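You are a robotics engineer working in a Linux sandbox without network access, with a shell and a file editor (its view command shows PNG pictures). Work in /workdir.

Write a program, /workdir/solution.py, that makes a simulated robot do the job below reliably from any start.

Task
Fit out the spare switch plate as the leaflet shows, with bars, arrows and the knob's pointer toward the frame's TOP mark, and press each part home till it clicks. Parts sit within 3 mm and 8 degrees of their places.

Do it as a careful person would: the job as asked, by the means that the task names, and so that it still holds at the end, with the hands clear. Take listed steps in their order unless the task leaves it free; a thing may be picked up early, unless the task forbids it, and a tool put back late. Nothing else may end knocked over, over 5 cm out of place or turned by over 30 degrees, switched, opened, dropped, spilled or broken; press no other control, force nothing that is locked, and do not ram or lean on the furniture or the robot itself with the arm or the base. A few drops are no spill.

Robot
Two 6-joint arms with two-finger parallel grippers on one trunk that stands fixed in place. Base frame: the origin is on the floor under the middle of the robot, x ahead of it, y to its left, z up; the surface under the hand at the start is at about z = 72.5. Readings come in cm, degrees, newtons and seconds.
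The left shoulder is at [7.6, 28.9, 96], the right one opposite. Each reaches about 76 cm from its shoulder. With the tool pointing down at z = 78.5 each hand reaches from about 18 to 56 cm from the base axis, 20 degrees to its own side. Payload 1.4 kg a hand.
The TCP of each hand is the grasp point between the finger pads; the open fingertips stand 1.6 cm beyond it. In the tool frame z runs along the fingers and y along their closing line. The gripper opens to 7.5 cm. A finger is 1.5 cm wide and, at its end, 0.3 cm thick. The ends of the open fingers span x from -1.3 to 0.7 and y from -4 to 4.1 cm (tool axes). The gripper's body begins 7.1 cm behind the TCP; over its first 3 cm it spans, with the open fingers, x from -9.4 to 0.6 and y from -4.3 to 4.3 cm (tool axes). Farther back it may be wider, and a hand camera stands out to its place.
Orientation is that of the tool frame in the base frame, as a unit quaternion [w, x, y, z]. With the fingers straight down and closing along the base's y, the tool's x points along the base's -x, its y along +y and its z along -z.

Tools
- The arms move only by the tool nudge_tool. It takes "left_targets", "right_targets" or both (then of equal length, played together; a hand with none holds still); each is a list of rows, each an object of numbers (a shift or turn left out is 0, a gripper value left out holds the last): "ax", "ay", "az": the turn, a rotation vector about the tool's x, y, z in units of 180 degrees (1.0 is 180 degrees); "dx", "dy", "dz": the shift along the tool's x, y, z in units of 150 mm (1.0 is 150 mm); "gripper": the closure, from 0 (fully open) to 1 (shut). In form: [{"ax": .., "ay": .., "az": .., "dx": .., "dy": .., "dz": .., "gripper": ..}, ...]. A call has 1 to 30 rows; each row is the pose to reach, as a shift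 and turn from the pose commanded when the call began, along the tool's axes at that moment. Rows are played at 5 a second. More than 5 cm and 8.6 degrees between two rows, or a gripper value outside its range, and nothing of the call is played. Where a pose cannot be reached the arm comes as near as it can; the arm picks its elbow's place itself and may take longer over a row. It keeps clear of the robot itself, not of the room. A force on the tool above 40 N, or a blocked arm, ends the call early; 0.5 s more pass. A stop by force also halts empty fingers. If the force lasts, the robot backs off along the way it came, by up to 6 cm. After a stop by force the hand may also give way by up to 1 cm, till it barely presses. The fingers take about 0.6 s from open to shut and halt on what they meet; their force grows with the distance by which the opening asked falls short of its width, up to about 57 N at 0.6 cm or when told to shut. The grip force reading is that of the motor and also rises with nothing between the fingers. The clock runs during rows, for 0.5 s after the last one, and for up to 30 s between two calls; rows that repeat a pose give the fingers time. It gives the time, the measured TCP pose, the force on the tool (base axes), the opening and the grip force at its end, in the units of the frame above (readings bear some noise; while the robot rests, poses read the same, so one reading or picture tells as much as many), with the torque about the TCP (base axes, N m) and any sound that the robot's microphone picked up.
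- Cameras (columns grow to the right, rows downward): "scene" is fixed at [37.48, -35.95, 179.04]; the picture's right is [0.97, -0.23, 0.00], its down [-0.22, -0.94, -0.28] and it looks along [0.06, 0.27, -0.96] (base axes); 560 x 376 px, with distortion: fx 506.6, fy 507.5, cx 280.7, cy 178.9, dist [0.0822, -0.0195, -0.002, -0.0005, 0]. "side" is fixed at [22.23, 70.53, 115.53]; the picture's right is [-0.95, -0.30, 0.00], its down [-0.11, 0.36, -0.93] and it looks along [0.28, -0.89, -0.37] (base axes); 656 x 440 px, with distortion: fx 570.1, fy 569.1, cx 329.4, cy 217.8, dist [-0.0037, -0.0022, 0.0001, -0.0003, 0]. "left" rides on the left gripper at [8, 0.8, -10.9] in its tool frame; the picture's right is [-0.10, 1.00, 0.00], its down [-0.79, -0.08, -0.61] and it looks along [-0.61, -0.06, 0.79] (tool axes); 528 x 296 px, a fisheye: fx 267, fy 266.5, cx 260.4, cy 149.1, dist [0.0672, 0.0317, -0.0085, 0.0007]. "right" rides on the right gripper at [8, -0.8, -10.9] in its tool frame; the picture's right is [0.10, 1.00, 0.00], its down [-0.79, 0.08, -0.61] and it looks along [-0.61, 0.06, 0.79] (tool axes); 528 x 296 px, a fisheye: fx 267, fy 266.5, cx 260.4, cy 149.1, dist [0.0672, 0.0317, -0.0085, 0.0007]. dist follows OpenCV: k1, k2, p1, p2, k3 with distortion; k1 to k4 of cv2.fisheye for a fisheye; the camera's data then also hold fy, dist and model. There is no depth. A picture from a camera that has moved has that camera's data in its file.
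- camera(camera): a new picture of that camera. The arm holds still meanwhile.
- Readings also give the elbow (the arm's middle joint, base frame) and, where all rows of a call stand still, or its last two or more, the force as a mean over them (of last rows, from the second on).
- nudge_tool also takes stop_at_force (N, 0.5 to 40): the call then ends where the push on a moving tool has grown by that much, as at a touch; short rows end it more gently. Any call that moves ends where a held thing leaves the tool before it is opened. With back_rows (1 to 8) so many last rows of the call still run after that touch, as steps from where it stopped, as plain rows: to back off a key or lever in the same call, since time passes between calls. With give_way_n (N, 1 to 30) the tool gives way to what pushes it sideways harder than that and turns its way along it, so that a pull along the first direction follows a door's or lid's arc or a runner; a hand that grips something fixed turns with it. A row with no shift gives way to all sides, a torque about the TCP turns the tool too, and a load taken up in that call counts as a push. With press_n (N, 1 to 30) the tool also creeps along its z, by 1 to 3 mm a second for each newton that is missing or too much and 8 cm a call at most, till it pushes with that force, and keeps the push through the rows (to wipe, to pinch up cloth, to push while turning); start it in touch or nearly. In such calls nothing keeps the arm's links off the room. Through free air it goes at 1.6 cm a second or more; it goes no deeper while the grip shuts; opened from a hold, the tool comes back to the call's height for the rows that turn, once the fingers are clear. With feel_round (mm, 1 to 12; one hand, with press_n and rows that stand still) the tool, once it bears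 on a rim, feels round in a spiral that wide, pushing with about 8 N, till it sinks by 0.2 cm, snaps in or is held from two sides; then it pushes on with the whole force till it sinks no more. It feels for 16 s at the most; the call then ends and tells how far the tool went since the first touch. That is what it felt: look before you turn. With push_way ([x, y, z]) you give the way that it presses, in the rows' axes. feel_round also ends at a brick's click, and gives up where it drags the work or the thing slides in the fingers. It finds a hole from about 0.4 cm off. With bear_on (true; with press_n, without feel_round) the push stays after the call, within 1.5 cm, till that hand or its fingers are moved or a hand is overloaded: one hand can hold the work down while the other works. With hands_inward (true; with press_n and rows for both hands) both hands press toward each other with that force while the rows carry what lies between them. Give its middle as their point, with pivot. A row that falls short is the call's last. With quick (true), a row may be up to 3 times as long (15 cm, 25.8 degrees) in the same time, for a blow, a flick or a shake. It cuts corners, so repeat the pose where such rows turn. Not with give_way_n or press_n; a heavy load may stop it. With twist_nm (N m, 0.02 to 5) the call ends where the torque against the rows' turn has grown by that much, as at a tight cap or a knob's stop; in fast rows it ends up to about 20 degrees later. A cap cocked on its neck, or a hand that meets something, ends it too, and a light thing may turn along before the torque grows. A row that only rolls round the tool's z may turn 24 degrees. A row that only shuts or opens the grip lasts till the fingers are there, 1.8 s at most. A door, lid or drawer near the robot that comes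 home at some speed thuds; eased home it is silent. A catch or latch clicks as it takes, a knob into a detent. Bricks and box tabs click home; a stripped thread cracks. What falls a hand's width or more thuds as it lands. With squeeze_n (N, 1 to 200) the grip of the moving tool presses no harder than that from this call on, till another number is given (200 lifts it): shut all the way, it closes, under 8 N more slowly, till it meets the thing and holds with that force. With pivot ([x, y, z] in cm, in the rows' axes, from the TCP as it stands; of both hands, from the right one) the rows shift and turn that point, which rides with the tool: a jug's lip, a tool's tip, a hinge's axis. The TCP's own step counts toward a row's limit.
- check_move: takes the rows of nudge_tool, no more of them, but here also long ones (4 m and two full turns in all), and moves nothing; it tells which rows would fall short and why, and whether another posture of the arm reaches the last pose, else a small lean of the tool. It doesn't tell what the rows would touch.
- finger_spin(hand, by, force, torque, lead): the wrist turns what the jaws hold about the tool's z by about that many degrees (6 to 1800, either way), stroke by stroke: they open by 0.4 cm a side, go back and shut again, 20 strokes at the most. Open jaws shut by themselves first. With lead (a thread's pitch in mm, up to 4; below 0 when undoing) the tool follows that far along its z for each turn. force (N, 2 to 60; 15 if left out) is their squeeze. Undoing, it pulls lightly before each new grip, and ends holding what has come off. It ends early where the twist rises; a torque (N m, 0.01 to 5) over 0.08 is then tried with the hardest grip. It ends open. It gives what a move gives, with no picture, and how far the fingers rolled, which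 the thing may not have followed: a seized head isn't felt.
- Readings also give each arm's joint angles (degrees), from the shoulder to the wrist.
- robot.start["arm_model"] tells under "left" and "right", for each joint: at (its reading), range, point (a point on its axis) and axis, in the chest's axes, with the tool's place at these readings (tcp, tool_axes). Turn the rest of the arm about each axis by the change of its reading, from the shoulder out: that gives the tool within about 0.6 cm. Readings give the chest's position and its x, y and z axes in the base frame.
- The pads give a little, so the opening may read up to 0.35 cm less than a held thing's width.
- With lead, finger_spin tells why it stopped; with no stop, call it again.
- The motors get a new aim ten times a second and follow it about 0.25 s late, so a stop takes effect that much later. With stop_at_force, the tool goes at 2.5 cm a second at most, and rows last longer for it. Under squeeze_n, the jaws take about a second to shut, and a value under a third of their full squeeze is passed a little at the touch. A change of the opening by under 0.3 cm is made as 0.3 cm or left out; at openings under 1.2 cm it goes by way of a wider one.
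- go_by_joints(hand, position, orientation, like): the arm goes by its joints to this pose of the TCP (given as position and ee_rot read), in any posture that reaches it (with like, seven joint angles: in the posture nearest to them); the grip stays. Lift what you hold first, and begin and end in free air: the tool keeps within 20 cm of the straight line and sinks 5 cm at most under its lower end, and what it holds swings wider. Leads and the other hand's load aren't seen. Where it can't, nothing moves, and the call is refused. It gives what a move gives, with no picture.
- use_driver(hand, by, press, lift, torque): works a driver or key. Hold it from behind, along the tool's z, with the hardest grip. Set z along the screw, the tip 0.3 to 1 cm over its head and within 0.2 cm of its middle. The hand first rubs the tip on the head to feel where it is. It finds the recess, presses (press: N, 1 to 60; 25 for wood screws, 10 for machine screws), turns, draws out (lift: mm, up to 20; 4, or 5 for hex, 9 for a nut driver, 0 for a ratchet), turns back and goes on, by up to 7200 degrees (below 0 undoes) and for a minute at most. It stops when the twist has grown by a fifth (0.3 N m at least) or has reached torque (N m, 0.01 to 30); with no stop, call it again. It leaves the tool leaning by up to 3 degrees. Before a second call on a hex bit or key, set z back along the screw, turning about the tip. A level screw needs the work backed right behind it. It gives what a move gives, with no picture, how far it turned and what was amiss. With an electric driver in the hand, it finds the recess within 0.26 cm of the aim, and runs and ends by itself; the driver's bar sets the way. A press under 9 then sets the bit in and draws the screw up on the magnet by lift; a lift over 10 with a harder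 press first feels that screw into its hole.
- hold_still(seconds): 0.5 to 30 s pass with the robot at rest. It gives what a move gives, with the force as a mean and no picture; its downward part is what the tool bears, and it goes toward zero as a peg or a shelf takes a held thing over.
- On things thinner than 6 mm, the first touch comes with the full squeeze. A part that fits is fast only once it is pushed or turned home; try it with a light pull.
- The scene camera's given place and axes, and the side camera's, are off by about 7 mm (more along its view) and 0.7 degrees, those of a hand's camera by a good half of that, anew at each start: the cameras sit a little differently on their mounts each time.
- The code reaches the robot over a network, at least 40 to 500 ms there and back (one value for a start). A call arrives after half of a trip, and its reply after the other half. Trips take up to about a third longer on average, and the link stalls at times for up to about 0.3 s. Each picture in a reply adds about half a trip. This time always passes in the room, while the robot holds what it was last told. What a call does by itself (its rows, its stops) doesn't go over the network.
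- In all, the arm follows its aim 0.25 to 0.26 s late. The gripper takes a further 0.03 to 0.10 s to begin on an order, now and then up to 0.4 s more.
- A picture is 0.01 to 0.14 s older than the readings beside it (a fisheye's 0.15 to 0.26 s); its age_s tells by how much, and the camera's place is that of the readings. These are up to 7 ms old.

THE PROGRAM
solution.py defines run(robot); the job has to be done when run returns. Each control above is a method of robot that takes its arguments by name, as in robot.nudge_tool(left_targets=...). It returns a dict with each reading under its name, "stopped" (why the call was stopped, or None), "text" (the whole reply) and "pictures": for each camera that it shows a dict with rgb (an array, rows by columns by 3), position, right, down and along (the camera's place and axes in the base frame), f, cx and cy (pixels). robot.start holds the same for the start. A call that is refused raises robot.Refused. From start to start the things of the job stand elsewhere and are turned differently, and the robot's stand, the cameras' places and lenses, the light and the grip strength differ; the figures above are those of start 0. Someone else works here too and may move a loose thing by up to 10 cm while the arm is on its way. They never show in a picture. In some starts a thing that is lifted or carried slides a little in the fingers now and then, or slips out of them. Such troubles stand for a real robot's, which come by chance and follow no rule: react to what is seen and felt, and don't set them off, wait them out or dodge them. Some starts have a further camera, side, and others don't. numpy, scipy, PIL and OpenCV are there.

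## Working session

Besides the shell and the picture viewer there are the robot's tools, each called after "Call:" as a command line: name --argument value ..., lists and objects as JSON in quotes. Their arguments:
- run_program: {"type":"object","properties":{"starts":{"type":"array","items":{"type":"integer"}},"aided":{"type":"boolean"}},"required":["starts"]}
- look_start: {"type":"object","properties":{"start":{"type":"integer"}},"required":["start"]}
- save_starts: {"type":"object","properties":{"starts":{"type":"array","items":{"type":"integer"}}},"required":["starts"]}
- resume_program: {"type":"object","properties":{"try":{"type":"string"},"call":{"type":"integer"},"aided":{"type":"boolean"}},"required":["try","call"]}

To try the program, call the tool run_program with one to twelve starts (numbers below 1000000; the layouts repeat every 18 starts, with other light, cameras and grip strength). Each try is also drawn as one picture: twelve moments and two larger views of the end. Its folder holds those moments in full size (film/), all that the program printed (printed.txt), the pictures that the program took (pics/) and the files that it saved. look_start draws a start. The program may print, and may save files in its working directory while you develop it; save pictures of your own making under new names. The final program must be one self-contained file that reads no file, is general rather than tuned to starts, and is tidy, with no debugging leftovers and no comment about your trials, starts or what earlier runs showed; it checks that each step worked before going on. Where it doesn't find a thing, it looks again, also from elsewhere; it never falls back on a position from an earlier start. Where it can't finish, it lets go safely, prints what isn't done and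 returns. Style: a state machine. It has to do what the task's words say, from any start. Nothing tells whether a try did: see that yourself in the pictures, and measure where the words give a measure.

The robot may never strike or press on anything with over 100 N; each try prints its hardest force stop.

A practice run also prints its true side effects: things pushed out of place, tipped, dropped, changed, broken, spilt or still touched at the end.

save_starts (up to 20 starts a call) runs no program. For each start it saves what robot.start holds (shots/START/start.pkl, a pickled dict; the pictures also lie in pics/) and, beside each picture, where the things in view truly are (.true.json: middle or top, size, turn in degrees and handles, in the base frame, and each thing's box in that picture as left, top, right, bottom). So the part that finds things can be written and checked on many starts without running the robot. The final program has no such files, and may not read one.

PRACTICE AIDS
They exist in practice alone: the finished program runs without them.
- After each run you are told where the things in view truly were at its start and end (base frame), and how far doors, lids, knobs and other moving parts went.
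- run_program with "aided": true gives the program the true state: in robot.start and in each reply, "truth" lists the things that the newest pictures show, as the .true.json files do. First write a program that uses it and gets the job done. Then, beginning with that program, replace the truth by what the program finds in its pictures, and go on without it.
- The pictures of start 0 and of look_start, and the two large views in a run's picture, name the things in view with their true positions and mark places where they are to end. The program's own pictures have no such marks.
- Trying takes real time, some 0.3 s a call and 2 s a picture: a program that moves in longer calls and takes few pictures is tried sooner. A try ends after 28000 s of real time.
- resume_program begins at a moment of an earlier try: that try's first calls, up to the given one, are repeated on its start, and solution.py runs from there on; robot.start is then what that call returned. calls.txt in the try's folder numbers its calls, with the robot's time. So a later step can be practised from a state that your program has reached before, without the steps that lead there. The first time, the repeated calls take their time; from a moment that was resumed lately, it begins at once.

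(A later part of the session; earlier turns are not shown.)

```bash
cd /workdir && cat src/p5b.py
```

```text
# ---------------------------------------------------------------- grips and plans

def thinned(points, cell):
    return points[np.unique((points / cell).round(), axis=0, return_index=True)[1]]


class Relief:
    """The heights of the things on the table, on a fine grid."""
    CORNER, CELL, SIZE = np.array([10.0, -70.0]), 0.1, np.array([760, 1400])
    TIPS = np.vstack([FINGER.corners, thinned(FINGER.edge[FINGER.edge[:, 2] > -2.5], 0.7), thinned(FINGER.edge[FINGER.edge[:, 2] < -2.5], 2)])
    BULK = np.vstack([HAND.corners, thinned(np.vstack([HAND.edge, HAND.spots]), 2.5)])
    BULK = BULK[BULK[:, 2] > -15]

    def __init__(self, bodies):
        self.heights, self.maps = np.full(self.SIZE, TABLE, np.float32), {}
        for corners in sorted((xf(T, corners) for shape, T in bodies for corners, _ in shape.solids), key=lambda c: c[:, 2].max()):
            cells = ((corners[:, :2] - self.CORNER) / self.CELL).round().astype(np.int32)
            cv2.fillConvexPoly(self.heights, cv2.convexHull(cells[:, ::-1].copy()), corners[:, 2].max())

    def under(self, points, margin):
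        """The greatest height within a margin round each point."""
        if margin not in self.maps:
            self.maps[margin] = cv2.dilate(self.heights, np.ones((2 * round(margin / self.CELL) + 1,) * 2, np.uint8))
        i, j = np.moveaxis(np.clip((points[..., :2] - self.CORNER) / self.CELL + 0.5, 0, self.SIZE - 1).astype(int), -1, 0)
        return self.maps[margin][i, j]

    def gap(self, points, margin):
        return (points[..., 2] - self.under(points, margin)).min(-1)

    def tool_gap(self, tools, openings, margin, extra=1.0):
        """How far the gripper could sink from each of these poses. Its body keeps a wider margin than the fingers."""
        gaps = [self.gap(xf(tools, self.BULK), margin + extra)]
        for s in (1, -1):
            finger = tools.copy()
            finger[:, :3, 3] += tools[:, :3, 1] * np.reshape(openings, (-1, 1)) * s / 2
            gaps.append(self.gap(xf(finger, self.TIPS * (1, s, 1)), margin))
        return np.min(gaps, axis=0)

    def free_spots(self, count=3):
        """Places near the robot with room round them, the best first."""
        room = cv2.distanceTransform((self.heights < TABLE + 0.2).astype(np.uint8), cv2.DIST_L2, 3) * self.CELL
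        spots = np.mgrid[29:47:1.0, -36:37:1.0].reshape(2, -1).T
        worth = np.minimum(room[tuple(((spots - self.CORNER) / self.CELL).astype(int).T)], 9)
        worth -= 0.1 * np.abs(spots[:, 1]) + 0.15 * np.abs(spots[:, 0] - 35)
        chosen = []
        for _ in range(count):
            chosen.append(spots[worth.argmax()])
            worth[np.linalg.norm(spots - chosen[-1], axis=1) < 12] = -np.inf
        return np.c_[chosen, np.full(count, TABLE)]


Handle = collections.namedtuple('Handle', 'closing width points bites cost')
Pick = collections.namedtuple('Pick', 'hand tool grip width')
X, Y, Z = np.eye(3)
RIM = (BODY + FACE) / 2
ROLLS = np.arange(-180, 180, 7.5)
SIDES = (1, -1)


def round_handles(width, z, bites, cost):
    return [Handle(turn('z', angle)[:3, 0], width, [(0, 0, z)], bites, cost) for angle in range(0, 180, 15)]


def rail_handle(side, lean):
    """A pinch of the cover's long rail so shallow that the inner finger stays above the modules."""
    closing = np.array([0, side * np.cos(np.radians(lean)), -np.sin(np.radians(lean))])
    width = closing @ (0, side * 2.12, -0.6)
    return Handle(closing, width, [(x, side * 2.33, 0.6) + closing * width / 2 for x in (-3.5, -1.2, 0, 1.2, 3.5)],
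                  (0.35 + 0.005 * lean,), 0.03 * abs(lean - 10))


def across(z, bite, cost, offsets=(0,)):
    return Handle(Z, z, [(x, y, z / 2) for x in (-0.25, 0.25) for y in offsets], (bite,), cost)


NARROW = [Handle(Y, 4.47, [(x, 0, RIM) for x in (-0.35, 0, 0.35)], (0.5, 0.9), 0), Handle(X, 2.16, [(0, 0, RIM)], (0.8,), 0.3),
          Handle(Y, 3.76, [(0, 0, 0.7)], (0.7,), 0.5), Handle(Y, 3.76, [(x, 0, 0.4) for x in (-0.4, 0.4)], (0.3,), 2.5)]
WIDE = [Handle(Y, 4.47, [(x, 0, RIM) for x in (-1, 0, 1)], (0.8,), 0), Handle(X, 4.41, [(0, y, RIM) for y in (-1, 0, 1)], (0.8,), 0.1),
        Handle(Y, 3.76, [(0, 0, 0.7)], (0.7,), 0.5), Handle(X, 4.02, [(0, 0, 0.7)], (0.7,), 0.5)]
HANDLES = {
    'socket': WIDE, 'regulator': WIDE,
    'switch': NARROW + [across(BOSS, 0.6, 0.5), across(BOSS, 0.3, 2.5, (-1.2, 1.2))],
    'blank': NARROW + [across(FACE, 0.6, 0.5), across(FACE, 0.3, 2.5, (-1.2, 1.2))],
    'cover': [rail_handle(side, lean) for side in (1, -1) for lean in (0, 8, 16, 24, 32)],
    'rocker': [Handle(Y, 4.4, [(0, 0, 0.5)], (0.15, 0.3), 0), Handle(X, 2.1, [(0, y, 0.5) for y in (-1.3, 0, 1.3)], (0.15, 0.3), 0.5)],
    'guard': [Handle(Y, 0.52, [(0, 0, 1.55)], (0.2, 0.4), 0)] + round_handles(4.0, 0.8, (0.45,), 1.0),
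    'knob': round_handles(2.36, 0.9, (0.45,), 0) + round_handles(2.36, 1.15, (0.25,), 2) + [across(1.48, 0.7, 0.5)],
}


class Grips:
    """Ways to hold a thing: tool poses in its axes, with widths and costs. Along a row they roll about the closing line."""

    def __init__(self, poses, widths, costs):
        self.poses = np.array(poses)
        self.widths, self.costs = [np.broadcast_to(np.reshape(values, (len(poses), -1)), self.poses.shape[:2]) for values in (widths, costs)]


@functools.lru_cache(None)
def grips_of(name):
    shape, rows = SHAPES[name], []
    for closing, width, points, bites, cost in HANDLES[kind(name)]:
        for point, bite, sign in itertools.product(points, bites, (1, -1)):
            poses = pose(align(Y, sign * closing), point) @ turn('y', ROLLS) @ shift(-0.05, 0, bite - TIP)
            skin = np.vstack([Relief.BULK] + [(Relief.TIPS + (0, width / 2 + 0.1, 0)) * (1, s, 1) for s in (1, -1)])
            clear = shape.depth(xf(poses, skin).reshape(-1, 3)).reshape(len(poses), -1).min(1) > 0
            off_centre = np.linalg.norm(np.subtract(point, np.mean(points, axis=0)))
            rows.append((poses, width, np.where(clear, cost + 0.2 * off_centre + 0.5 * (max(bites) - bite), np.inf)))
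    return Grips(*zip(*rows))


def leaning(costs):
    """Costs of setting down, where a thing may be let go at a slant from which it falls onto its foot."""
    return np.min([np.roll(costs, k, axis=-1) + 0.3 * k * k for k in range(-2, 3)], axis=0)


def pitch_of(tools):
    """By how many degrees the camera's side of the tool hangs down; the more, the flatter its view."""
    return np.degrees(np.arcsin(np.clip(-tools[..., 2, 0], 0, 1)))


class Plan:
    """The cheapest way of a part to its seat, by way of set-downs on the table where it needs them.

    It shuns the hands and tool poses with which a step has failed.
    """
    MOVE, PLAY = 3.0, 1.3

    def __init__(self, rig, name, things, shunned):
        self.rig, self.name, self.shape, self.grips, self.shunned = rig, name, SHAPES[name], grips_of(name), shunned
        self.around = Relief([(SHAPES[other], T) for other, T in things.items() if other != name])
        self.seat = seat_of(name, things)
        rests = (self.shape.rests[:, None] @ self.shape.twins).reshape(-1, 4, 4)
        rests = rests[np.sort(np.unique(rests[:, 2].round(2) + 0.0, axis=0, return_index=True)[1])][:1 if name == 'cover' else None]
        yaws = turn('z', np.arange(0, 360, 30))
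        stops = (pose(p=self.around.free_spots())[:, None, None] @ yaws[:, None] @ rests).reshape(-1, 4, 4)
        self.stops = stops[self.around.gap(xf(stops, self.shape.edge), 1.0) > -0.1]
        if name == 'cover' and 'rest' in things:
            self.stops = np.concatenate([self.stops, things['rest'] @ shift(z=SUPPORTS['rest']) @ self.shape.twins])
        seating = self.MOVE + self.seating(self.grips).min((1, 2))
        self.onward = seating
        efforts = self.efforts(self.stops, self.grips, self.around)
        setting = leaning(efforts)
        for _ in range(3):
            self.to_go = (efforts + self.grips.costs + self.onward[:, None]).min((0, 2, 3))
            self.onward = np.minimum(seating, self.MOVE + (setting + self.to_go[:, None, None]).min(1, initial=np.inf))
        self.everything = Relief([(SHAPES[other], T) for other, T in things.items()])

    def efforts(self, places, grips, relief, play=PLAY, margin=0.3, least=0.12):
        """For each hand, place of the part and grip: what it costs to be there, infinite where the hand cannot."""
        tools = places[:, None, None] @ grips.poses
        costs = np.full((len(SHOULDERS),) + tools.shape[:3], np.inf)
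        index = np.argwhere((tools[..., 2, 2] < -0.55) & np.isfinite(grips.costs))
        tools, widths = tools[tuple(index.T)], grips.widths[tuple(index.T[1:])]
        q = np.array([self.rig.joints(hand, tools) for hand in SHOULDERS])
        keep = (leeway(q).max(0) > 3) & clear_of_stand(tools)
        index, tools, q = index[keep], tools[keep], q[:, keep]
        gap, slack = relief.tool_gap(tools, np.minimum(widths[keep] + play, 7.5), margin), leeway(q)
        cost = (np.degrees(np.arccos(np.minimum(-tools[:, 2, 2], 1))) / 35) ** 2 + (pitch_of(tools) / 40) ** 2 + 3 * np.maximum(0.45 - gap, 0)
        cost = cost + np.maximum(14 - slack, 0) ** 2 / 60 + np.maximum(37 - q[..., 2], 0) ** 2 / 16
        for hand, tool in self.shunned:
            alike = ((tools * tool)[:, :3, :3].sum((1, 2)) > 2.9) & (np.linalg.norm((tools - tool)[:, :3, 3], axis=1) < 4)
            cost[list(SHOULDERS).index(hand)] += 2 * alike
        costs[(slice(None), *index.T)] = np.where((slack > 3) & (gap > least), cost, np.inf)
        return costs

    def seating(self, grips, least=0.02):
        """The costs of seating the part, for each hand, side that it comes from, turn that leaves it alike, and grip."""
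        fit, twins, small = FITS[self.name], self.shape.twins, self.name in CAPS
        entries = [self.seat @ shift(z=-1.5 if small else -1.0) @ way_in(self.name, side)[0] @ twins for side in SIDES]
        costs = np.stack([self.efforts(entry, grips, self.around, 0, 0, least) for entry in entries], 1)
        costs += self.efforts(self.seat @ shift(z=fit.low) @ twins, grips, self.around, 0.4, 0, least)[:, None]
        tools = twins[:, None, None] @ grips.poses
        costs += (np.maximum(pitch_of(tools) - 18, 0) / (5 if small else 14)) ** 2
        if self.name == 'cover':
            costs = np.where(np.multiply.outer(SIDES, (tools @ shift(z=TIP))[..., 1, 3]) < 0, costs, np.inf)
        return costs

    def first_grip(self, T):
        """The best Pick of the part where it lies, or None. It may meet the part askew, for the fingers turn it as they shut."""
        swivels = np.outer([0, 1, -1, 2, -2], [0, 0, 0, 0, 0, 0.2])
        stretches = RANDOM.normal(size=(300, 6)) * [0.15, 0.15, 0.15, 0.05, 0.05, 0.25]
        pivot = shift(*xf(T, self.shape.centre))
        for twists in (swivels, stretches):
            places = pivot @ twist(twists) @ inv(pivot) @ T
            costs = self.efforts(places, self.grips, self.everything) + self.grips.costs + self.onward[:, None]
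            costs += np.linalg.norm(twists * [4, 4, 4, 20, 20, 10], axis=1)[:, None, None] * max(1, self.shape.radius / 5)
            h, k, m, a = np.unravel_index(costs.argmin(), costs.shape)
            if np.isfinite(costs.min()):
                return Pick(list(SHOULDERS)[h], places[k] @ self.grips.poses[m, a], self.grips.poses[m, a], self.grips.widths[m, a])

    def hooks(self, hand, T):
        """Poses of the shut fingers behind an edge or a step of the part, the directions in which they can draw it, and their costs."""
        corners, middle = xf(T, self.shape.corners), xf(T, self.shape.centre)
        heading, tilt, roll, beyond = RANDOM.uniform((-40, -20, -115, -2.5), (40, 62, 115, 1.6), (200000, 4)).T
        heading += np.degrees(np.arctan2(*(middle - SHOULDERS[hand])[1::-1]))
        aside = RANDOM.normal(0, 70, len(heading))
        ways = -turn('z', heading + aside)[:, :3, 0]
        tips = middle - ways * (((middle - corners) @ ways.T).max(0) + beyond)[:, None]
        tools = pose(p=tips) @ turn('z', heading) @ turn('y', -tilt) @ DOWN @ turn('z', roll) @ shift(z=-TIP)
        near = np.flatnonzero(leeway(self.rig.joints(hand, tools)) > 0)[:12000]
        tools, ways, costs = tools[near], ways[near], (tilt[near] / 45) ** 2 + np.abs(aside[near]) / 20
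        alone = Relief([(self.shape, T)])
        gaps = [alone.tool_gap(pose(p=ways * ahead) @ tools, 0, 0, 0.5) for ahead in (0, 0.3, 1.5)]
        room = self.around.tool_gap(tools, 0, 0.3, 0.2) - 0.2
        tools[:, 2, 3] -= np.minimum(gaps[0], room)
        depth, slack = np.minimum(gaps[1], room) - gaps[2], leeway(self.rig.joints(hand, tools))
        costs += 1.5 / np.clip(depth, 0.1, 1) + np.maximum(12 - slack, 0) ** 2 / 30
        good = (depth > 0.18) & (slack > 2)
        return tools[good], ways[good], costs[good]

    def drag(self, T):
        """The hand whose shut fingers can hook the part and draw it to a better place, their first pose, and the shift; or None."""
        outline, middle = xf(T, thinned(self.shape.edge, 0.3)), xf(T, self.shape.centre)
        shifts = np.array([turn('z', angle)[:3, 0] * length for angle in range(0, 360, 10) for length in (3, 5, 8, 12, 17, 24)])
        steps = np.linspace(0, 1, 17)[:, None, None] * shifts
        free = (self.around.gap(outline + steps[3:, :, None], 0.4) > -0.1).all(0) & (middle[0] + shifts[:, 0] < max(middle[0] + 0.1, 60))
        if not free.any():
            return None
        shifts, steps, best = shifts[free], steps[:, free], (np.inf, None)
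        taking = [self.efforts(pose(p=shifts) @ about(middle, rot(angle * UP)) @ T, self.grips, self.around) for angle in (0, 0.5, 1)]
        taking = np.minimum((taking + self.grips.costs + self.onward[:, None]).min((1, 3, 4)), 30).mean(0)
        for hand, shoulder in SHOULDERS.items():
            tools, ways, costs = self.hooks(hand, T)
            skews = np.degrees(np.arccos(np.clip(ways @ unit(shifts).T, -1, 1)))
            costs = np.where(skews < 25, costs[:, None] + (skews / 15) ** 2, np.inf)
            costs += taking + 0.3 * np.linalg.norm(shifts, axis=1) + 0.15 * np.linalg.norm(middle + shifts - shoulder, axis=1)
            for k in np.argsort(costs.min(0, initial=np.inf)):
                tried = np.array([j for j in np.argsort(costs[:, k])[:200] if costs[j, k] < best[0]], int)
                poses = pose(p=steps[:, k, None]) @ tools[tried]
                gaps = self.around.tool_gap(poses.reshape(-1, 4, 4), 0, 0.3, 0.2).reshape(poses.shape[:2])
                for j in tried[((gaps > 0.1) & clear_of_stand(poses) & (leeway(self.rig.joints(hand, poses)) > 2)).all(0)][:1]:
                    best = costs[j, k], (hand, tools[j], shifts[k])
        return best[1]

    def destination(self, hand, grip, width, may_seat):
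        """The poses that take the part in this grip into its seat; or else its one pose on the table; or none."""
        h, rolls, fit = list(SHOULDERS).index(hand), np.arange(-2, 3), FITS[self.name]
        seating = self.seating(Grips([[grip]], width, 0), fit.low - fit.caught)[h, :, :, 0, 0]
        rolled = grip @ shift(z=TIP - 0.6) @ turn('y', 7.5 * rolls) @ shift(z=0.6 - TIP)
        setting = self.efforts(self.stops, Grips([rolled], width, 0), self.around, least=-0.4)[h, :, 0]
        setting += 0.3 * rolls ** 2 + np.minimum(self.to_go, 50)[:, None]
        if may_seat and seating.min() < setting.min(initial=np.inf) + 2:
            side, twin = np.unravel_index(seating.argmin(), seating.shape)
            return self.seat @ way_in(self.name, SIDES[side]) @ self.shape.twins[twin]
        if np.isfinite(setting.min(initial=np.inf)):
            k, a = np.unravel_index(setting.argmin(), setting.shape)
            T = self.stops[k] @ rolled[a] @ inv(grip)
            return [shift(z=self.shape.bottom(self.stops[k]) - self.shape.bottom(T)) @ T]
        return []
```

```bash
cd /workdir && cat src/p6.py
```

```text
# ---------------------------------------------------------------- what stands where

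DOWN = turn('y', 180)
PARKED = [np.array([58.0, 0, 103, 74, 0, 0]), np.array([90.0, 0, 103, 74, 0, 0])]
SEATED = sigmas(0.04, 0.04, 0.04, 0.3, 0.3, 0.4)
STEADY, IN_GRIP, SLIPPED = (0.08, 0.08, 0.08, 1, 1, 1), (0.2, 0.1, 0.2, 1.2, 1.2, 1.2), (0.5, 0.15, 0.5, 2, 10, 2)
IN_LINE, LOOSE = sigmas(0.02, 0.02, 0.4, 1.5, 1.5, 3), sigmas(0.15, 0.15, 0.4, 3, 3, 3)
PRESS = (5, 11, 16, 20, 24, 27, 30, 33)
Held = collections.namedtuple('Held', 'arm name T width')


def clear_of_stand(T):
    """Whether the gripper keeps away from the shelf that the robot stands on."""
    corners = xf(T, HAND.corners)
    return ((corners[..., 0] > 18) | (corners[..., 2] > 97)).all(-1)


def share_found(bodies):
    """The share of the bodies' edges that a fit has found; a few edges count for little."""
    return sum(body.match * body.points for body in bodies) / (sum(body.points for body in bodies) + 5)


class Bench:
    """The robot's two arms, and the poses of the things as its cameras last showed them."""

    def __init__(self, robot):
        self.robot, self.rig = robot, Rig()
        self.arms = {hand: Arm(robot, self.rig, hand) for hand in SHOULDERS}
        self.things, self.seated, self.refuted, self.table_colours = {}, [], [], {}
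        self.held, self.scene_error = None, np.eye(4)

    def relief(self, *but):
        return Relief([(SHAPES[name], T) for name, T in self.things.items() if name not in but])

    def middle(self, name):
        return xf(self.things[name], SHAPES[name].centre)

    # moving through free air

    def route(self, arm, q):
        """Dense postures to a posture: up, over the things by the joints, and down."""
        poses, relief = self.rig.tool(arm.hand, np.linspace(arm.aim, q, 80)), self.relief()
        gap = np.minimum(relief.tool_gap(poses, 7.5, 1.5), relief.tool_gap(poses, 2.5, 1.5))
        if self.held and self.held.arm is arm:
            gap = np.minimum(gap, relief.gap(xf(poses @ self.held.T, thinned(SHAPES[self.held.name].edge, 0.5)), 1.5))
        steps = np.arange(len(poses))
        lift = np.max(1.3 - gap - 0.1 * np.maximum(np.abs(steps - steps[:, None]) - 8, 0), axis=1, initial=0)
        over = pose(p=lift[:, None] * UP) @ poses
        return np.vstack([arm.straight(poses[0], over[0]), self.rig.joints(arm.hand, over), arm.straight(over[-1], poses[-1])])

    def go(self, arm, q, opening=None):
        path = paced(arm.hand, self.route(arm, q), 2.2 if self.held else 3.0, 7.5)
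        arm.play(np.vstack([path, q, q]), opening)

    def park(self, arm, k=0):
        q = PARKED[k] * [np.sign(SHOULDERS[arm.hand][1]), 1, 1, 1, 1, 1]
        if np.abs(q - arm.aim).max() > 5:
            self.go(arm, q)

    def travel(self, arm, q, opening=None):
        """Takes an arm to a posture, after the other arm has made way."""
        for other in self.arms.values():
            if other is not arm and other.aim[0] * np.sign(SHOULDERS[other.hand][1]) < 45:
                self.park(other)
        self.go(arm, q, opening)

    def viewpoint(self, point, arms, distance=19.0, heading=None, steepness=60):
        """The arm and the posture from which a hand camera has the best view of a point."""
        yaw, pitch, lean, offset, away = np.array(list(itertools.product(
            range(-135, 136, 15), range(-30, 51, 10), (0, -40, 40), (0, 8), distance + np.arange(0, 40, 3)))).T
        options, relief = [], self.relief()
        for arm in arms:
            tools = turn('z', yaw) @ turn('x', lean) @ turn('y', -pitch) @ DOWN
            cameras = tools @ self.rig.errors(arm.hand)[2]
            sight = (cameras @ turn('x', offset))[:, :3, 2]
            tools[:, :3, 3] = point - sight * away[:, None] - cameras[:, :3, 3]
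            q = self.rig.joints(arm.hand, tools)
            slope = np.degrees(np.arcsin(-sight[:, 2]))
            cost = away + 0.15 * np.abs(slope - steepness) + 0.1 * np.abs(lean) + 0.01 * np.abs(q - arm.aim).sum(1)
            cost += np.maximum(40 - slope, 0) ** 2 / 40 if heading is None else 0.2 * np.abs(yaw - heading)
            good = np.flatnonzero((leeway(q) > 6) & clear_of_stand(tools) & (tools[:, 2, 3] > TABLE + 6.5))
            good = good[relief.tool_gap(tools[good], 7.5, 1.5) > 2]
            options += [(cost[k], arm, q[k]) for k in good]
        if not options:
            raise Trouble('no hand camera can see the place')
        return min(options, key=lambda option: option[0])[1:]

    def fingertips(self, name, along):
        """The arm, the tool's pose and its point of touch that are best for pressing a part into its seat, so far along its x."""
        fit, seat = FITS[name], seat_of(name, self.things)
        yaw, pitch = np.array([(yaw, pitch) for yaw in range(0, 360, 10) if min(yaw % 180, -yaw % 180) <= fit.skew
                               for pitch in (-32, -24, -16, -8, 8, 16, 24, 32, 40)]).T
        touches = np.c_[np.where(pitch > 0, 0.65, -0.55), 0 * pitch, np.full(len(pitch), TIP)]
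        tools = seat @ shift(along, 0, fit.face) @ turn('z', yaw) @ turn('y', -pitch) @ DOWN @ pose(p=-touches)
        relief = Relief([(SHAPES[other], T) for other, T in {**self.things, name: seat}.items()])
        gaps, options = relief.tool_gap(shift(z=0.5) @ tools, fit.opening, 0.4), []
        for arm, k in itertools.product(self.arms.values(), np.flatnonzero((gaps > 0.2) & clear_of_stand(tools))):
            q = self.rig.joints(arm.hand, tools[k])
            aim = pushing(arm.hand, q, touches[k], -30 * UP)
            slack = leeway(np.array([q, aim, self.rig.joints(arm.hand, shift(z=4) @ tools[k])])).min()
            cost = (pitch[k] / 25) ** 2 + np.abs(aim - q)[3:].sum() / 15 + max(16 - slack, 0) ** 2 / 40 + 5 * max(0.45 - gaps[k], 0)
            options += [(cost + 0.01 * np.abs(q - arm.aim).sum(), arm, tools[k], touches[k])] * int(slack > 3)
        if not options:
            raise Trouble('no hand can press there')
        return min(options, key=lambda option: option[0])[1:]

    # looking

    def picture(self, camera):
        """A picture is older than the readings, so the arm that bears the camera first comes to rest."""
        self.arms.get(camera, self.arms['left']).rest()
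        return View(self.robot.camera(camera=camera)['pictures'][camera])

    def sort_colours(self, camera, view):
        if camera not in self.table_colours:
            self.table_colours[camera] = view.table_colour()
        view.sort_colours(self.table_colours[camera])

    def scene_view(self):
        view = self.picture('scene')
        view.T = view.T @ self.scene_error
        for hand, arm in self.arms.items():
            for shape, T in gripper(arm.tool, 7.5) + list(zip(LINKS, links(hand, arm.q))):
                view.hidden |= view.outline(shape, T, 8)
        self.sort_colours('scene', view)
        return view

    def level_scene(self, view):
        """Corrects the scene camera's pose by the things that lie flat in its picture."""
        given = view.T
        bodies = {name: Body(SHAPES[name], T, ON_TABLE) for name, T in self.things.items()}
        fit(view, list(bodies.values()), sigmas(0.5, 0.5, 1.0, 0.5, 0.5, 0.5), (2.5, 2, 1.5, 1.5))
        self.scene_error = self.scene_error @ inv(given) @ view.T
        self.things.update({name: body.T for name, body in bodies.items()})

    def recheck(self, view):
        """Forgets the loose things that the scene camera plainly shows to be gone."""
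        for name in set(self.things) - {'frame', *self.seated}:
            shape, T = SHAPES[name], self.things[name]
            if view.shows(view.pixels(xf(T, shape.corners)), 8).all():
                find = best_turn(view, Body(shape, T, ON_TABLE), backdrop(view, self.things, name)[0])
                LOG.append(('recheck', name, round(float(find.merit), 2), round(float(apart(T, find.body.T)[0]), 2)))
                if find.merit < STILL_THERE or apart(T, find.body.T)[0] > 1:
                    del self.things[name]

    def hand_view(self, arm):
        """A picture of a hand camera, at the pose that the rig expects, with the gripper masked."""
        view = self.picture(arm.hand)
        self.rig.move_on(arm.hand, arm.q)
        view.T, _, view.prior = self.rig.expect(functools.partial(self.rig.camera, arm.hand, arm.q))
        for shape, T in fingers(arm.tool, arm.opening):
            view.hidden |= view.outline(shape, T, 3)
        view.hidden[int(0.79 * view.size[1]):] = 1
        self.sort_colours(arm.hand, view)
        return view

    def anchors(self, but=None):
        """The frame and what sits in it."""
        return [Body(SHAPES[name], self.things[name], None if name == 'frame' else SEATED)
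                for name in ['frame'] + self.seated if name != but]

    def refine(self, arm, view, bodies, guess):
        """Fits the hand camera and the bodies together; the rig learns from it if their edges were found."""
        information = fit(view, bodies, view.prior, (3, 2, 1.5), guess)
        good = share_found(bodies) > 0.5
        if good:
            self.rig.learn(functools.partial(self.rig.camera, arm.hand, arm.q), view.T, information)
        return good

    def bearing(self, arm, view, anchors, others=()):
        """The share of the anchors' edges that can be found in a hand camera's picture, and the camera's pose for that."""
        expected, guess, tries = view.T, None, []
        while len(tries) < 4:
            fit(view, anchors + list(others), view.prior, (4, 3, 2, 1.5), guess)
            tries.append((share_found(anchors), view.T))
            view.T = expected
            if tries[-1][0] > 0.78:
                break
            if len(tries) > 1 and max(match for match, _ in tries) < 0.5:
                self.rig.doubt(arm.hand)
                view.prior = self.rig.expect(functools.partial(self.rig.camera, arm.hand, arm.q))[2]
            guess = inv(seek(view, anchors, list(others), expected, view.prior / 1.5)) @ expected
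        LOG.append(('bearing', [round(float(t[0]), 2) for t in tries], sum(b.points for b in anchors)))
        return max(tries, key=lambda entry: entry[0])

    def measure_mount(self, arm):
        """Finds how the hand camera sits on the tool, from the outline of the fingers."""
        def model(x):
            return self.rig.errors(arm.hand, x)[2]

        for opening, reaches in ((7.5, (14, 10, 6, 4, 3, 2, 2)), (2.0, (7, 5, 3, 2, 2)), (4.5, (5, 3, 2, 2))):
            arm.grip(opening)
            view = self.picture(arm.hand)
            view.T, _, prior = self.rig.expect(model)
            body = Body(FingerOutline(arm.opening), np.eye(4))
            information = fit(view, [body], prior, reaches)
            if body.match > 0.5:
                self.rig.learn(model, view.T, information)

    def sight_frame(self, arm, heading, steepness):
        """Looks at the frame, to learn the arm's errors. Tells whether it was seen."""
        frame = self.things['frame']
        self.travel(*self.viewpoint(frame[:3, 3] + FRAME_TOP * UP, [arm], 22.0, heading, steepness), 7.5)
        view = self.hand_view(arm)
        match, camera = self.bearing(arm, view, self.anchors())
        return match > 0.68 and self.refine(arm, view, self.anchors(), camera)

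    def observe(self, arm, name, afresh):
        """Measures a loose thing, where it is taken to be, with a hand camera. Tells whether it is there.

        Afresh, it may also lie on another side or prove to be one of the things that look like it.
        """
        view, body, middle = self.hand_view(arm), Body(SHAPES[name], self.things[name], ON_TABLE), self.middle(name)
        others, odds = backdrop(view, self.things, name)
        options = [(name, best_fit(view, body, others, odds, sigmas(0.5, 0.5, 0.003, 0.02, 0.02, 18 / body.shape.radius)))]
        if afresh:
            group = next(group for group in SEARCH_ORDER if name in group)
            options += [(other, identify(view, other, middle[:2], self.things, others, odds, True))
                        for other in group if other not in self.seated]
        found, find = max((option for option in options if option[0] == name or option[1].merit > FOUND), key=lambda option: option[1].merit)
        LOG.append(('observe', name, [(o[0], round(float(o[1].merit), 2), round(float(o[1].body.match), 2)) for o in options]))
        del self.things[name]
        if find.merit > STILL_THERE or find.body.match > 0.8:
            self.measure_around(arm, view, found, find)
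        else:
            self.refuted.append(middle)
        return name in self.things

    def measure_around(self, arm, view, name, find):
        """Fits a found thing together with those round it that are where they should be."""
        expected, view.T = view.T, find.camera
        bodies = {other: Body(SHAPES[other], T, ON_TABLE) for other, T in self.things.items()
                  if other != name and np.linalg.norm(self.middle(other) - xf(find.body.T, find.body.shape.centre)) < 9 + SHAPES[other].radius}
        fit(view, [Body(find.body.shape, find.body.T, measured=False), *bodies.values()], None, (6, 4, 2.5, 1.5))
        for other, body in bodies.items():
            body.measured = body.match > 0.7 and body.points > 30
        LOG.append(('around', [(o, round(float(b.match), 2), b.points) for o, b in bodies.items()]))
        bodies[name], view.T = find.body, expected
        self.refine(arm, view, list(bodies.values()), find.camera)
        LOG.append(('camera', werr(expected, view.T)))
        correction = self.rig.camera(arm.hand, arm.q) @ inv(view.T)
        self.things.update({other: correction @ body.T for other, body in bodies.items()
                            if body.measured and other not in ['frame', *self.seated]})

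    def align_with(self, arm, name):
        """Learns the arm's errors from a loose thing that has just been measured."""
        bodies = [Body(SHAPES[other], T, measured=other == name) for other, T in self.things.items()]
        self.refine(arm, self.hand_view(arm), bodies, None)

    def held_body(self, spread):
        """The held thing as a body that a fit may move. A picture tells little of how far away a small one is."""
        arm, name, T, _ = self.held
        prior = sigmas(*np.multiply(spread, (1, 1, 0.2 if name in CAPS else 1, 1, 1, 1)))
        return Body(SHAPES[name], arm.tool @ T, prior, arm.tool @ shift(z=1) @ turn('y', -33), held=True)

    def measure_held(self):
        """Measures how the held thing sits in the fingers. Gives how far it has moved there, or None if it is not seen."""
        arm, name, before, _ = self.held
        view, shape = self.hand_view(arm), SHAPES[name]
        finds = [best_fit(view, body, [], view.odds, body.prior) for body in map(self.held_body, (IN_GRIP, SLIPPED))]
        find = finds[int(finds[1].merit > finds[0].merit + 0.12)]
        LOG.append(('held', [round(float(t[0]), 2) for t in finds], between(arm.tool, find.body.T @ inv(before)) * [1, 1, 1, 57.3, 57.3, 57.3], arm.opening))
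        if find.merit < STILL_THERE and find.body.match < OUTLINED:
            return None
        self.held = self.held._replace(T=inv(arm.tool) @ find.body.T)
        return np.linalg.norm(xf(self.held.T, shape.corners) - xf(before, shape.corners), axis=1).mean()

    def watch(self, arm):
        """Measures the held thing and the frame against each other. Tells whether both were seen."""
        view, anchors, shape = self.hand_view(arm), self.anchors(), SHAPES[self.held.name]
        match, camera = self.bearing(arm, view, anchors, [Body(shape, arm.tool @ self.held.T, held=True, measured=False)])
        body = self.held_body(STEADY)
        good = match > 0.55 and self.refine(arm, view, [body] + anchors, camera)
        if good:
            self.held = self.held._replace(T=self.rig.errors(arm.hand)[2] @ inv(view.T) @ body.T)
        LOG.append(('watch', good, round(float(body.match), 2), body.points, [(round(float(b.match), 2), b.points) for b in anchors if b.points]))
        return good and body.match > OUTLINED

    def inspect(self, arm, name):
        """Measures a part that has been let go in its place, against the frame. Tells whether it is there."""
        view, anchors, shape = self.hand_view(arm), self.anchors(name), SHAPES[name]
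        expected, (match, view.T) = view.T, self.bearing(arm, view, anchors, [Body(shape, self.things[name], measured=False)])
        *_, height, _, _, yaw = off_seat(name, self.things, self.things[name])
        in_line = seat_of(name, self.things) @ twist(np.array([0, 0, np.clip(height, 0, FITS[name].caught), 0, 0, yaw]))
        finds = [best_fit(view, Body(shape, T, prior), anchors, view.odds, prior) for T, prior in ((in_line, IN_LINE), (self.things[name], LOOSE))]
        find = finds[int(finds[1].merit > finds[0].merit + 0.12)]
        LOG.append(('in line or loose', [(round(float(f.merit), 2), round(float(f.body.match), 2)) for f in finds], *[off_seat(name, self.things, f.body.T) * [1, 1, 1, 57.3, 57.3, 57.3] for f in finds]))
        view.T = expected
        there = match > 0.55 and self.refine(arm, view, [find.body] + anchors, find.camera)
        there &= find.merit > STILL_THERE or find.body.match > 0.6
        LOG.append(('inspect', name, round(float(find.merit), 2), round(float(find.body.match), 2), find.body.points, off_seat(name, self.things, find.body.T) * [1, 1, 1, 57.3, 57.3, 57.3]))
        if there:
            self.things[name] = find.body.T
        return there
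```

```bash
cd /workdir && cat src/p7.py
```

```text
# ---------------------------------------------------------------- the job

class Job:
    """The state machine. Each state is a method that gives the next one."""
    PATIENCE = 20

    def __init__(self, robot):
        self.bench = Bench(robot)
        self.rig, self.things = self.bench.rig, self.bench.things
        self.name = self.arm = self.plan = self.way = None
        self.counts, self.shunned, self.silent = collections.Counter(), [], []
        self.troubles = Trouble, robot.Refused, np.linalg.LinAlgError

    def run(self, state):
        while state:
            self.counts[state.__name__] += 1
            try:
                state = state() if self.counts[state.__name__] <= self.PATIENCE else self.finish()
            except self.troubles as trouble:
                print(f'{self.name or "setting up"}: {trouble}')
                state = self.recover

    def find_all(self, parking):
        for arm in self.bench.arms.values():
            self.bench.park(arm, parking)
        view = self.bench.scene_view()
        self.bench.recheck(view)
        locate(view, self.things, WORK_AREA, self.name is not None, self.bench.refuted)
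        return view

    def lies_on_table(self):
        return SHAPES[self.name].bottom(self.things[self.name]) < TABLE + 0.4

    def approach(self, tool):
        """Hovers over a pose at the part and looks again. Gives that pose as corrected, or None if the part has been moved."""
        before = self.things[self.name]
        self.bench.travel(self.arm, self.rig.joints(self.arm.hand, shift(z=4.5) @ tool), 7.5)
        self.arm.settle(self.arm.aimed, np.inf)
        if self.bench.observe(self.arm, self.name, False) and np.less(apart(before, self.things[self.name]), (1.0, 8)).all():
            return self.things[self.name] @ inv(before) @ tool
        return None

    def let_go(self, play):
        arm, name, T, width = self.bench.held
        arm.relax()
        self.things[name], self.bench.held = arm.tool @ T, None
        arm.grip(max(width + play, 1.3))
        arm.line(shift(z=4.5) @ arm.aimed, step=1.2)

    def set_out(self, may_seat):
        """Takes the held part to above its seat, or else to above a place on the table."""
        arm, _, T, width = self.bench.held
        self.way = self.plan.destination(arm.hand, inv(T), width, may_seat)
        if not len(self.way):
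            raise Trouble('it can be put down nowhere')
        self.bench.travel(arm, self.rig.joints(arm.hand, shift(z=2.0) @ self.way[0] @ inv(T)))

    def hover(self, T):
        """Steers the held part to a pose above its seat. Tells whether both were seen there."""
        self.bench.watch(self.arm)
        self.arm.settle(T @ inv(self.bench.held.T))
        return self.bench.watch(self.arm)

    def offset(self):
        """Where the held part is seen to be, from its seat."""
        self.bench.watch(self.arm)
        LOG.append(('seen', off_seat(self.name, self.things, self.arm.tool @ self.bench.held.T) * [1, 1, 1, 57.3, 57.3, 57.3], self.arm.reply[self.arm.hand + '_contact_force']))
        return off_seat(self.name, self.things, self.arm.tool @ self.bench.held.T)[:3]

    def misplaced(self):
        """Whether the part, as last seen, is beside its seat or askew in it."""
        off = off_seat(self.name, self.things, self.things[self.name])
        tilt, yaw, height = np.degrees(np.hypot(*off[3:5])), np.degrees(abs(off[5])), max(off[2], 0)
        highest = 0.47 if self.name == 'cover' else FITS[self.name].caught + 0.3
        return np.hypot(*off[:2]) > 0.3 + 0.1 * height or tilt > 7 + 5 * height or yaw > 6 or height > highest

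    # the states

    def calibrate(self):
        """Finds the things, and learns the errors of both arms from the frame."""
        bench = self.bench
        for arm in bench.arms.values():
            bench.measure_mount(arm)
        view = self.find_all(1 - self.counts['calibrate'] % 2)
        if 'frame' not in self.things:
            raise Trouble('the frame is not to be seen')
        bench.level_scene(view)
        for hand, arm in bench.arms.items():
            side = np.sign(SHOULDERS[hand][1])
            if sum(bench.sight_frame(arm, side * heading, steep) for heading, steep in ((-80, 50), (-20, 60), (30, 70), (-40, 35))) < 2:
                del self.things['frame']
                raise Trouble(f'the {hand} camera does not find the frame')
        return self.choose

    def choose(self):
        """Takes the leaflet's next part."""
        self.name = next((name for name in LEAFLET if name not in self.bench.seated), None)
        self.counts, self.shunned, self.bench.refuted = collections.Counter(), [], []
        return self.survey if self.name else self.finish

    def survey(self):
        """Looks over the table, and searches for whatever is no longer where it was."""
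        self.bench.recheck(self.bench.scene_view())
        if set(THINGS) - set(self.things):
            self.find_all(0)
        if self.name not in self.things:
            self.find_all(1)
        return self.look if self.name in self.things else self.sweep

    def sweep(self):
        """Searches the table with the hand cameras, and last the part's seat if it has been there."""
        bench = self.bench
        for y, x in [(y, x) for k, y in enumerate(range(-45, 46, 18)) for x in (28, 48, 68)[::(-1) ** k]]:
            arm, q = bench.viewpoint(np.array([x, y, TABLE]), bench.arms.values(), 27.0)
            bench.travel(arm, q, 7.5)
            locate(bench.hand_view(arm), self.things, (x - 12, x + 12, y - 11, y + 11), True, bench.refuted)
            if self.name in self.things:
                return self.look
        bench.refuted = []
        if not self.counts['insert']:
            raise Trouble('it is not to be found')
        self.things[self.name] = seat_of(self.name, self.things)
        return self.check

    def look(self):
        """Measures the part from close by."""
        steepness = (75, 60, 45)[self.counts['survey'] % 3]
        arm, q = self.bench.viewpoint(self.bench.middle(self.name), self.bench.arms.values(), steepness=steepness)
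        self.bench.travel(arm, q, 7.5)
        if self.bench.observe(arm, self.name, True):
            return self.grasp
        return self.sweep if self.counts['survey'] % 3 == 0 else self.survey

    def grasp(self):
        """Takes the part in the grip that leads best to its seat."""
        bench, name = self.bench, self.name
        self.plan = Plan(self.rig, name, self.things, self.shunned)
        pick = self.plan.first_grip(self.things[name])
        if (pick is None or self.counts['misses'] > 2) and name != 'cover' and self.lies_on_table():
            return self.fetch
        if pick is None:
            raise Trouble('no hand can take it')
        arm = self.arm = bench.arms[pick.hand]
        LOG.append(('pick', pick.hand, pick.width, self.rig.joints(pick.hand, pick.tool), xf(pick.grip, (0, 0, TIP)), pick.grip[:3, 2]))
        self.shunned.append((pick.hand, pick.tool))
        self.counts['misses'] += 1
        tool = self.approach(pick.tool)
        if tool is None:
            return self.look if name in self.things else self.survey
        arm.grip(pick.width + Plan.PLAY + 0.3)
        arm.settle(tool, 0.2 if name in CAPS else 0.35)
        if kind(name) in ('cover', 'rocker'):
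            bench.align_with(arm, name)
            if apart(tool, arm.tool)[0] > 0.2:
                arm.settle(tool, 0.2)
        miss = (inv(arm.tool) @ tool)[:3, 3]
        if np.linalg.norm(miss) > 0.6:
            raise Trouble('the fingers do not get round it')
        arm.grip(pick.width - 0.8 if pick.width > 2 else 0)
        LOG.append(('gripped', miss, arm.opening))
        if not -0.45 < arm.opening - pick.width < 0.3:
            arm.grip(max(arm.opening, pick.width) + Plan.PLAY)
            raise Trouble('the fingers did not shut on it as they should')
        arm.grip(0)
        del self.things[name]
        for each in bench.arms.values():
            each.clicks = 0
        bench.held = Held(arm, name, pose(p=miss * (1, 0, 1)) @ inv(pick.grip), arm.opening)
        arm.line(shift(z=4.5) @ arm.aimed, step=1.0)
        self.shunned.pop()
        self.counts['misses'] = self.counts['with this grip'] = 0
        return self.carry

    def fetch(self):
        """Draws a part that cannot be taken where it lies to a better place."""
        drag, self.counts['misses'] = self.plan.drag(self.things[self.name]), 0
        if drag is None:
            raise Trouble('no hand can reach it')
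        hand, tool, way = drag
        arm = self.arm = self.bench.arms[hand]
        LOG.append(('drag', hand, self.rig.joints(hand, tool), way))
        tool = self.approach(tool)
        if tool is not None:
            arm.grip(0)
            arm.settle(shift(z=1.2) @ tool)
            arm.line(shift(z=-0.8) @ tool, step=0.5)
            postures = paced(hand, arm.straight(tool, pose(p=way) @ tool), 0.7, 3)
            aims = [pushing(hand, q, TIP * UP, -3 * UP) for q in postures]
            arm.play(np.vstack([np.linspace(arm.aim, aims[0], 6), aims]), lag=np.inf)
            LOG.append(('dragged', (arm.tool - tool)[:3, 3], arm.reply[hand + '_contact_force']))
            self.things[self.name] = shift(*(arm.tool - tool)[:2, 3]) @ self.things[self.name]
            arm.line(shift(z=4.5) @ arm.tool, step=1.0)
        return self.look if self.name in self.things else self.survey

    def carry(self):
        """Sees how the part sits in the fingers, and takes it to its seat or to where it is to be gripped anew."""
        self.counts['with this grip'] += 1
        self.set_out(self.bench.measure_held() is not None and self.counts['with this grip'] <= 5)
        if (self.bench.measure_held() or 0) > 0.4:
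            return self.carry
        return self.set_down if len(self.way) == 1 else self.gauge if self.name in CAPS else self.insert

    def set_down(self):
        """Puts the part down."""
        tool, shape = self.way[0] @ inv(self.bench.held.T), SHAPES[self.name]
        self.arm.line(shift(z=0.8) @ tool, step=1.0)
        self.arm.line(shift(z=-0.6) @ tool, step=0.4)
        self.let_go(Plan.PLAY)
        self.things[self.name] = at_rest(shape, self.things[self.name], self.things)
        return self.look

    def gauge(self):
        """Rests a small part on the rim of its seat, to feel how far from the camera it sits in the fingers."""
        bench, arm, level = self.bench, self.arm, pose(self.way[-1, :3, :3], self.way[0, :3, 3])
        if not self.hover(level):
            return self.carry
        arm.line(shift(z=-2.5) @ level @ inv(bench.held.T), step=0.4)
        error = self.offset()[2] - FITS[self.name].rim
        sight = bench.held.T[:3, 3] - self.rig.errors(arm.hand)[2][:3, 3]
        bench.held = bench.held._replace(T=pose(p=-sight * np.clip(error, -0.5, 0.5) / (arm.tool[2, :3] @ sight)) @ bench.held.T)
        arm.line(level @ inv(bench.held.T), self.way[0] @ inv(bench.held.T), step=1.0)
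        return self.insert

    def insert(self):
        """Steers the part over its seat, and slides it in."""
        bench, arm = self.bench, self.arm
        if not self.hover(self.way[0]):
            return self.carry
        LOG.append(('hover', between(self.way[0], arm.tool @ bench.held.T) * [1, 1, 1, 57.3, 57.3, 57.3]))
        arm.line(self.way[1] @ inv(bench.held.T), step=0.35)
        LOG.append(('on', off_seat(self.name, self.things, arm.tool @ bench.held.T) * [1, 1, 1, 57.3, 57.3, 57.3], arm.reply[arm.hand + '_contact_force']))
        arm.line(*self.way[2:] @ inv(bench.held.T), step=0.35 if len(self.way) < 5 else 0.7)
        x, y, z = self.offset()
        if z < FITS[self.name].caught and np.hypot(x, y) < 0.7:
            self.let_go(0.6)
            self.counts['presses'] = 0
            return self.check if arm.clicks else self.press
        self.shunned.append((arm.hand, self.way[-1] @ inv(bench.held.T)))
        self.plan = Plan(self.rig, self.name, self.things, self.shunned)
        arm.line(shift(z=2.5) @ arm.tool, step=0.8)
        return self.carry

    def press(self):
        """Presses the part home with the fingertips; the long cover at one place after another."""
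        bench, name, fit = self.bench, self.name, FITS[self.name]
        self.counts['presses'] += 1
        arm, tool, touch = bench.fingertips(name, (6, 0, -6)[self.counts['presses'] % 3] * (name == 'cover'))
        self.arm = arm
        LOG.append(('tips', arm.hand, self.rig.joints(arm.hand, tool)))
        bench.travel(arm, self.rig.joints(arm.hand, shift(z=4.0) @ tool), max(fit.opening, 4.5))
        if not (bench.inspect(arm, name) or self.counts['check']) or self.misplaced():
            return self.check
        arm.grip(fit.opening)
        arm.line(shift(z=-0.3) @ tool, step=0.8)
        arm.press(touch, PRESS)
        arm.line(shift(z=4.0) @ tool, step=1.2)
        return self.check

    def check(self):
        """Sees whether the part has clicked and sits in its place."""
        bench, name = self.bench, self.name
        self.arm.grip(7.5)
        seen = bench.inspect(self.arm, name)
        for steepness in (80, 50):
            if not seen or self.misplaced():
                self.arm, q = bench.viewpoint(bench.middle(name), bench.arms.values(), 17.0, steepness=steepness)
                bench.travel(self.arm, q, 7.5)
                seen |= bench.inspect(self.arm, name)
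        if not seen:
            del self.things[name]
            return self.survey
        if self.misplaced():
            return self.grasp
        clicked, presses = any(arm.clicks for arm in bench.arms.values()), self.counts['presses']
        height = off_seat(name, self.things, self.things[name])[2]
        if height < 0.25 + 0.05 * presses * clicked and (clicked or presses > 5):
            self.things[name] = seat_of(name, self.things)
            bench.seated.append(name)
            self.silent += [name] * (not clicked)
            return self.choose
        perched = height > 0.3 and not clicked and presses > 0
        return self.grasp if perched and presses % 3 == 0 else self.press

    def recover(self):
        """Gets clear after a step that failed."""
        bench = self.bench
        if bench.held:
            bench.held.arm.grip(0)
            if bench.held.arm.opening < 0.2:
                bench.held = None
        for arm in bench.arms.values():
            if arm.tool[2, 3] < TABLE + 9:
                arm.line(shift(z=4.0) @ arm.aimed, step=1.0)
        if bench.held or not self.name:
            return self.carry if bench.held else self.calibrate
        at_seat = self.name in self.things and not self.misplaced()
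        return self.check if at_seat else self.survey

    def finish(self):
        """Puts down whatever is held, takes the hands clear, and tells what is not done."""
        with contextlib.suppress(*self.troubles):
            if self.bench.held:
                self.set_out(False)
                self.set_down()
        for arm in self.bench.arms.values():
            with contextlib.suppress(*self.troubles):
                arm.grip(7.5)
                self.bench.park(arm)
        left = [name for name in LEAFLET if name not in self.bench.seated]
        if self.silent:
            print('In place, but not heard to click: ' + ', '.join(self.silent))
        if left:
            print('Not fitted: ' + ', '.join(left))
        if not left + self.silent:
            print('The switch plate is fitted out.')


def run(robot):
    job = Job(robot)
    job.run(job.calibrate)
```

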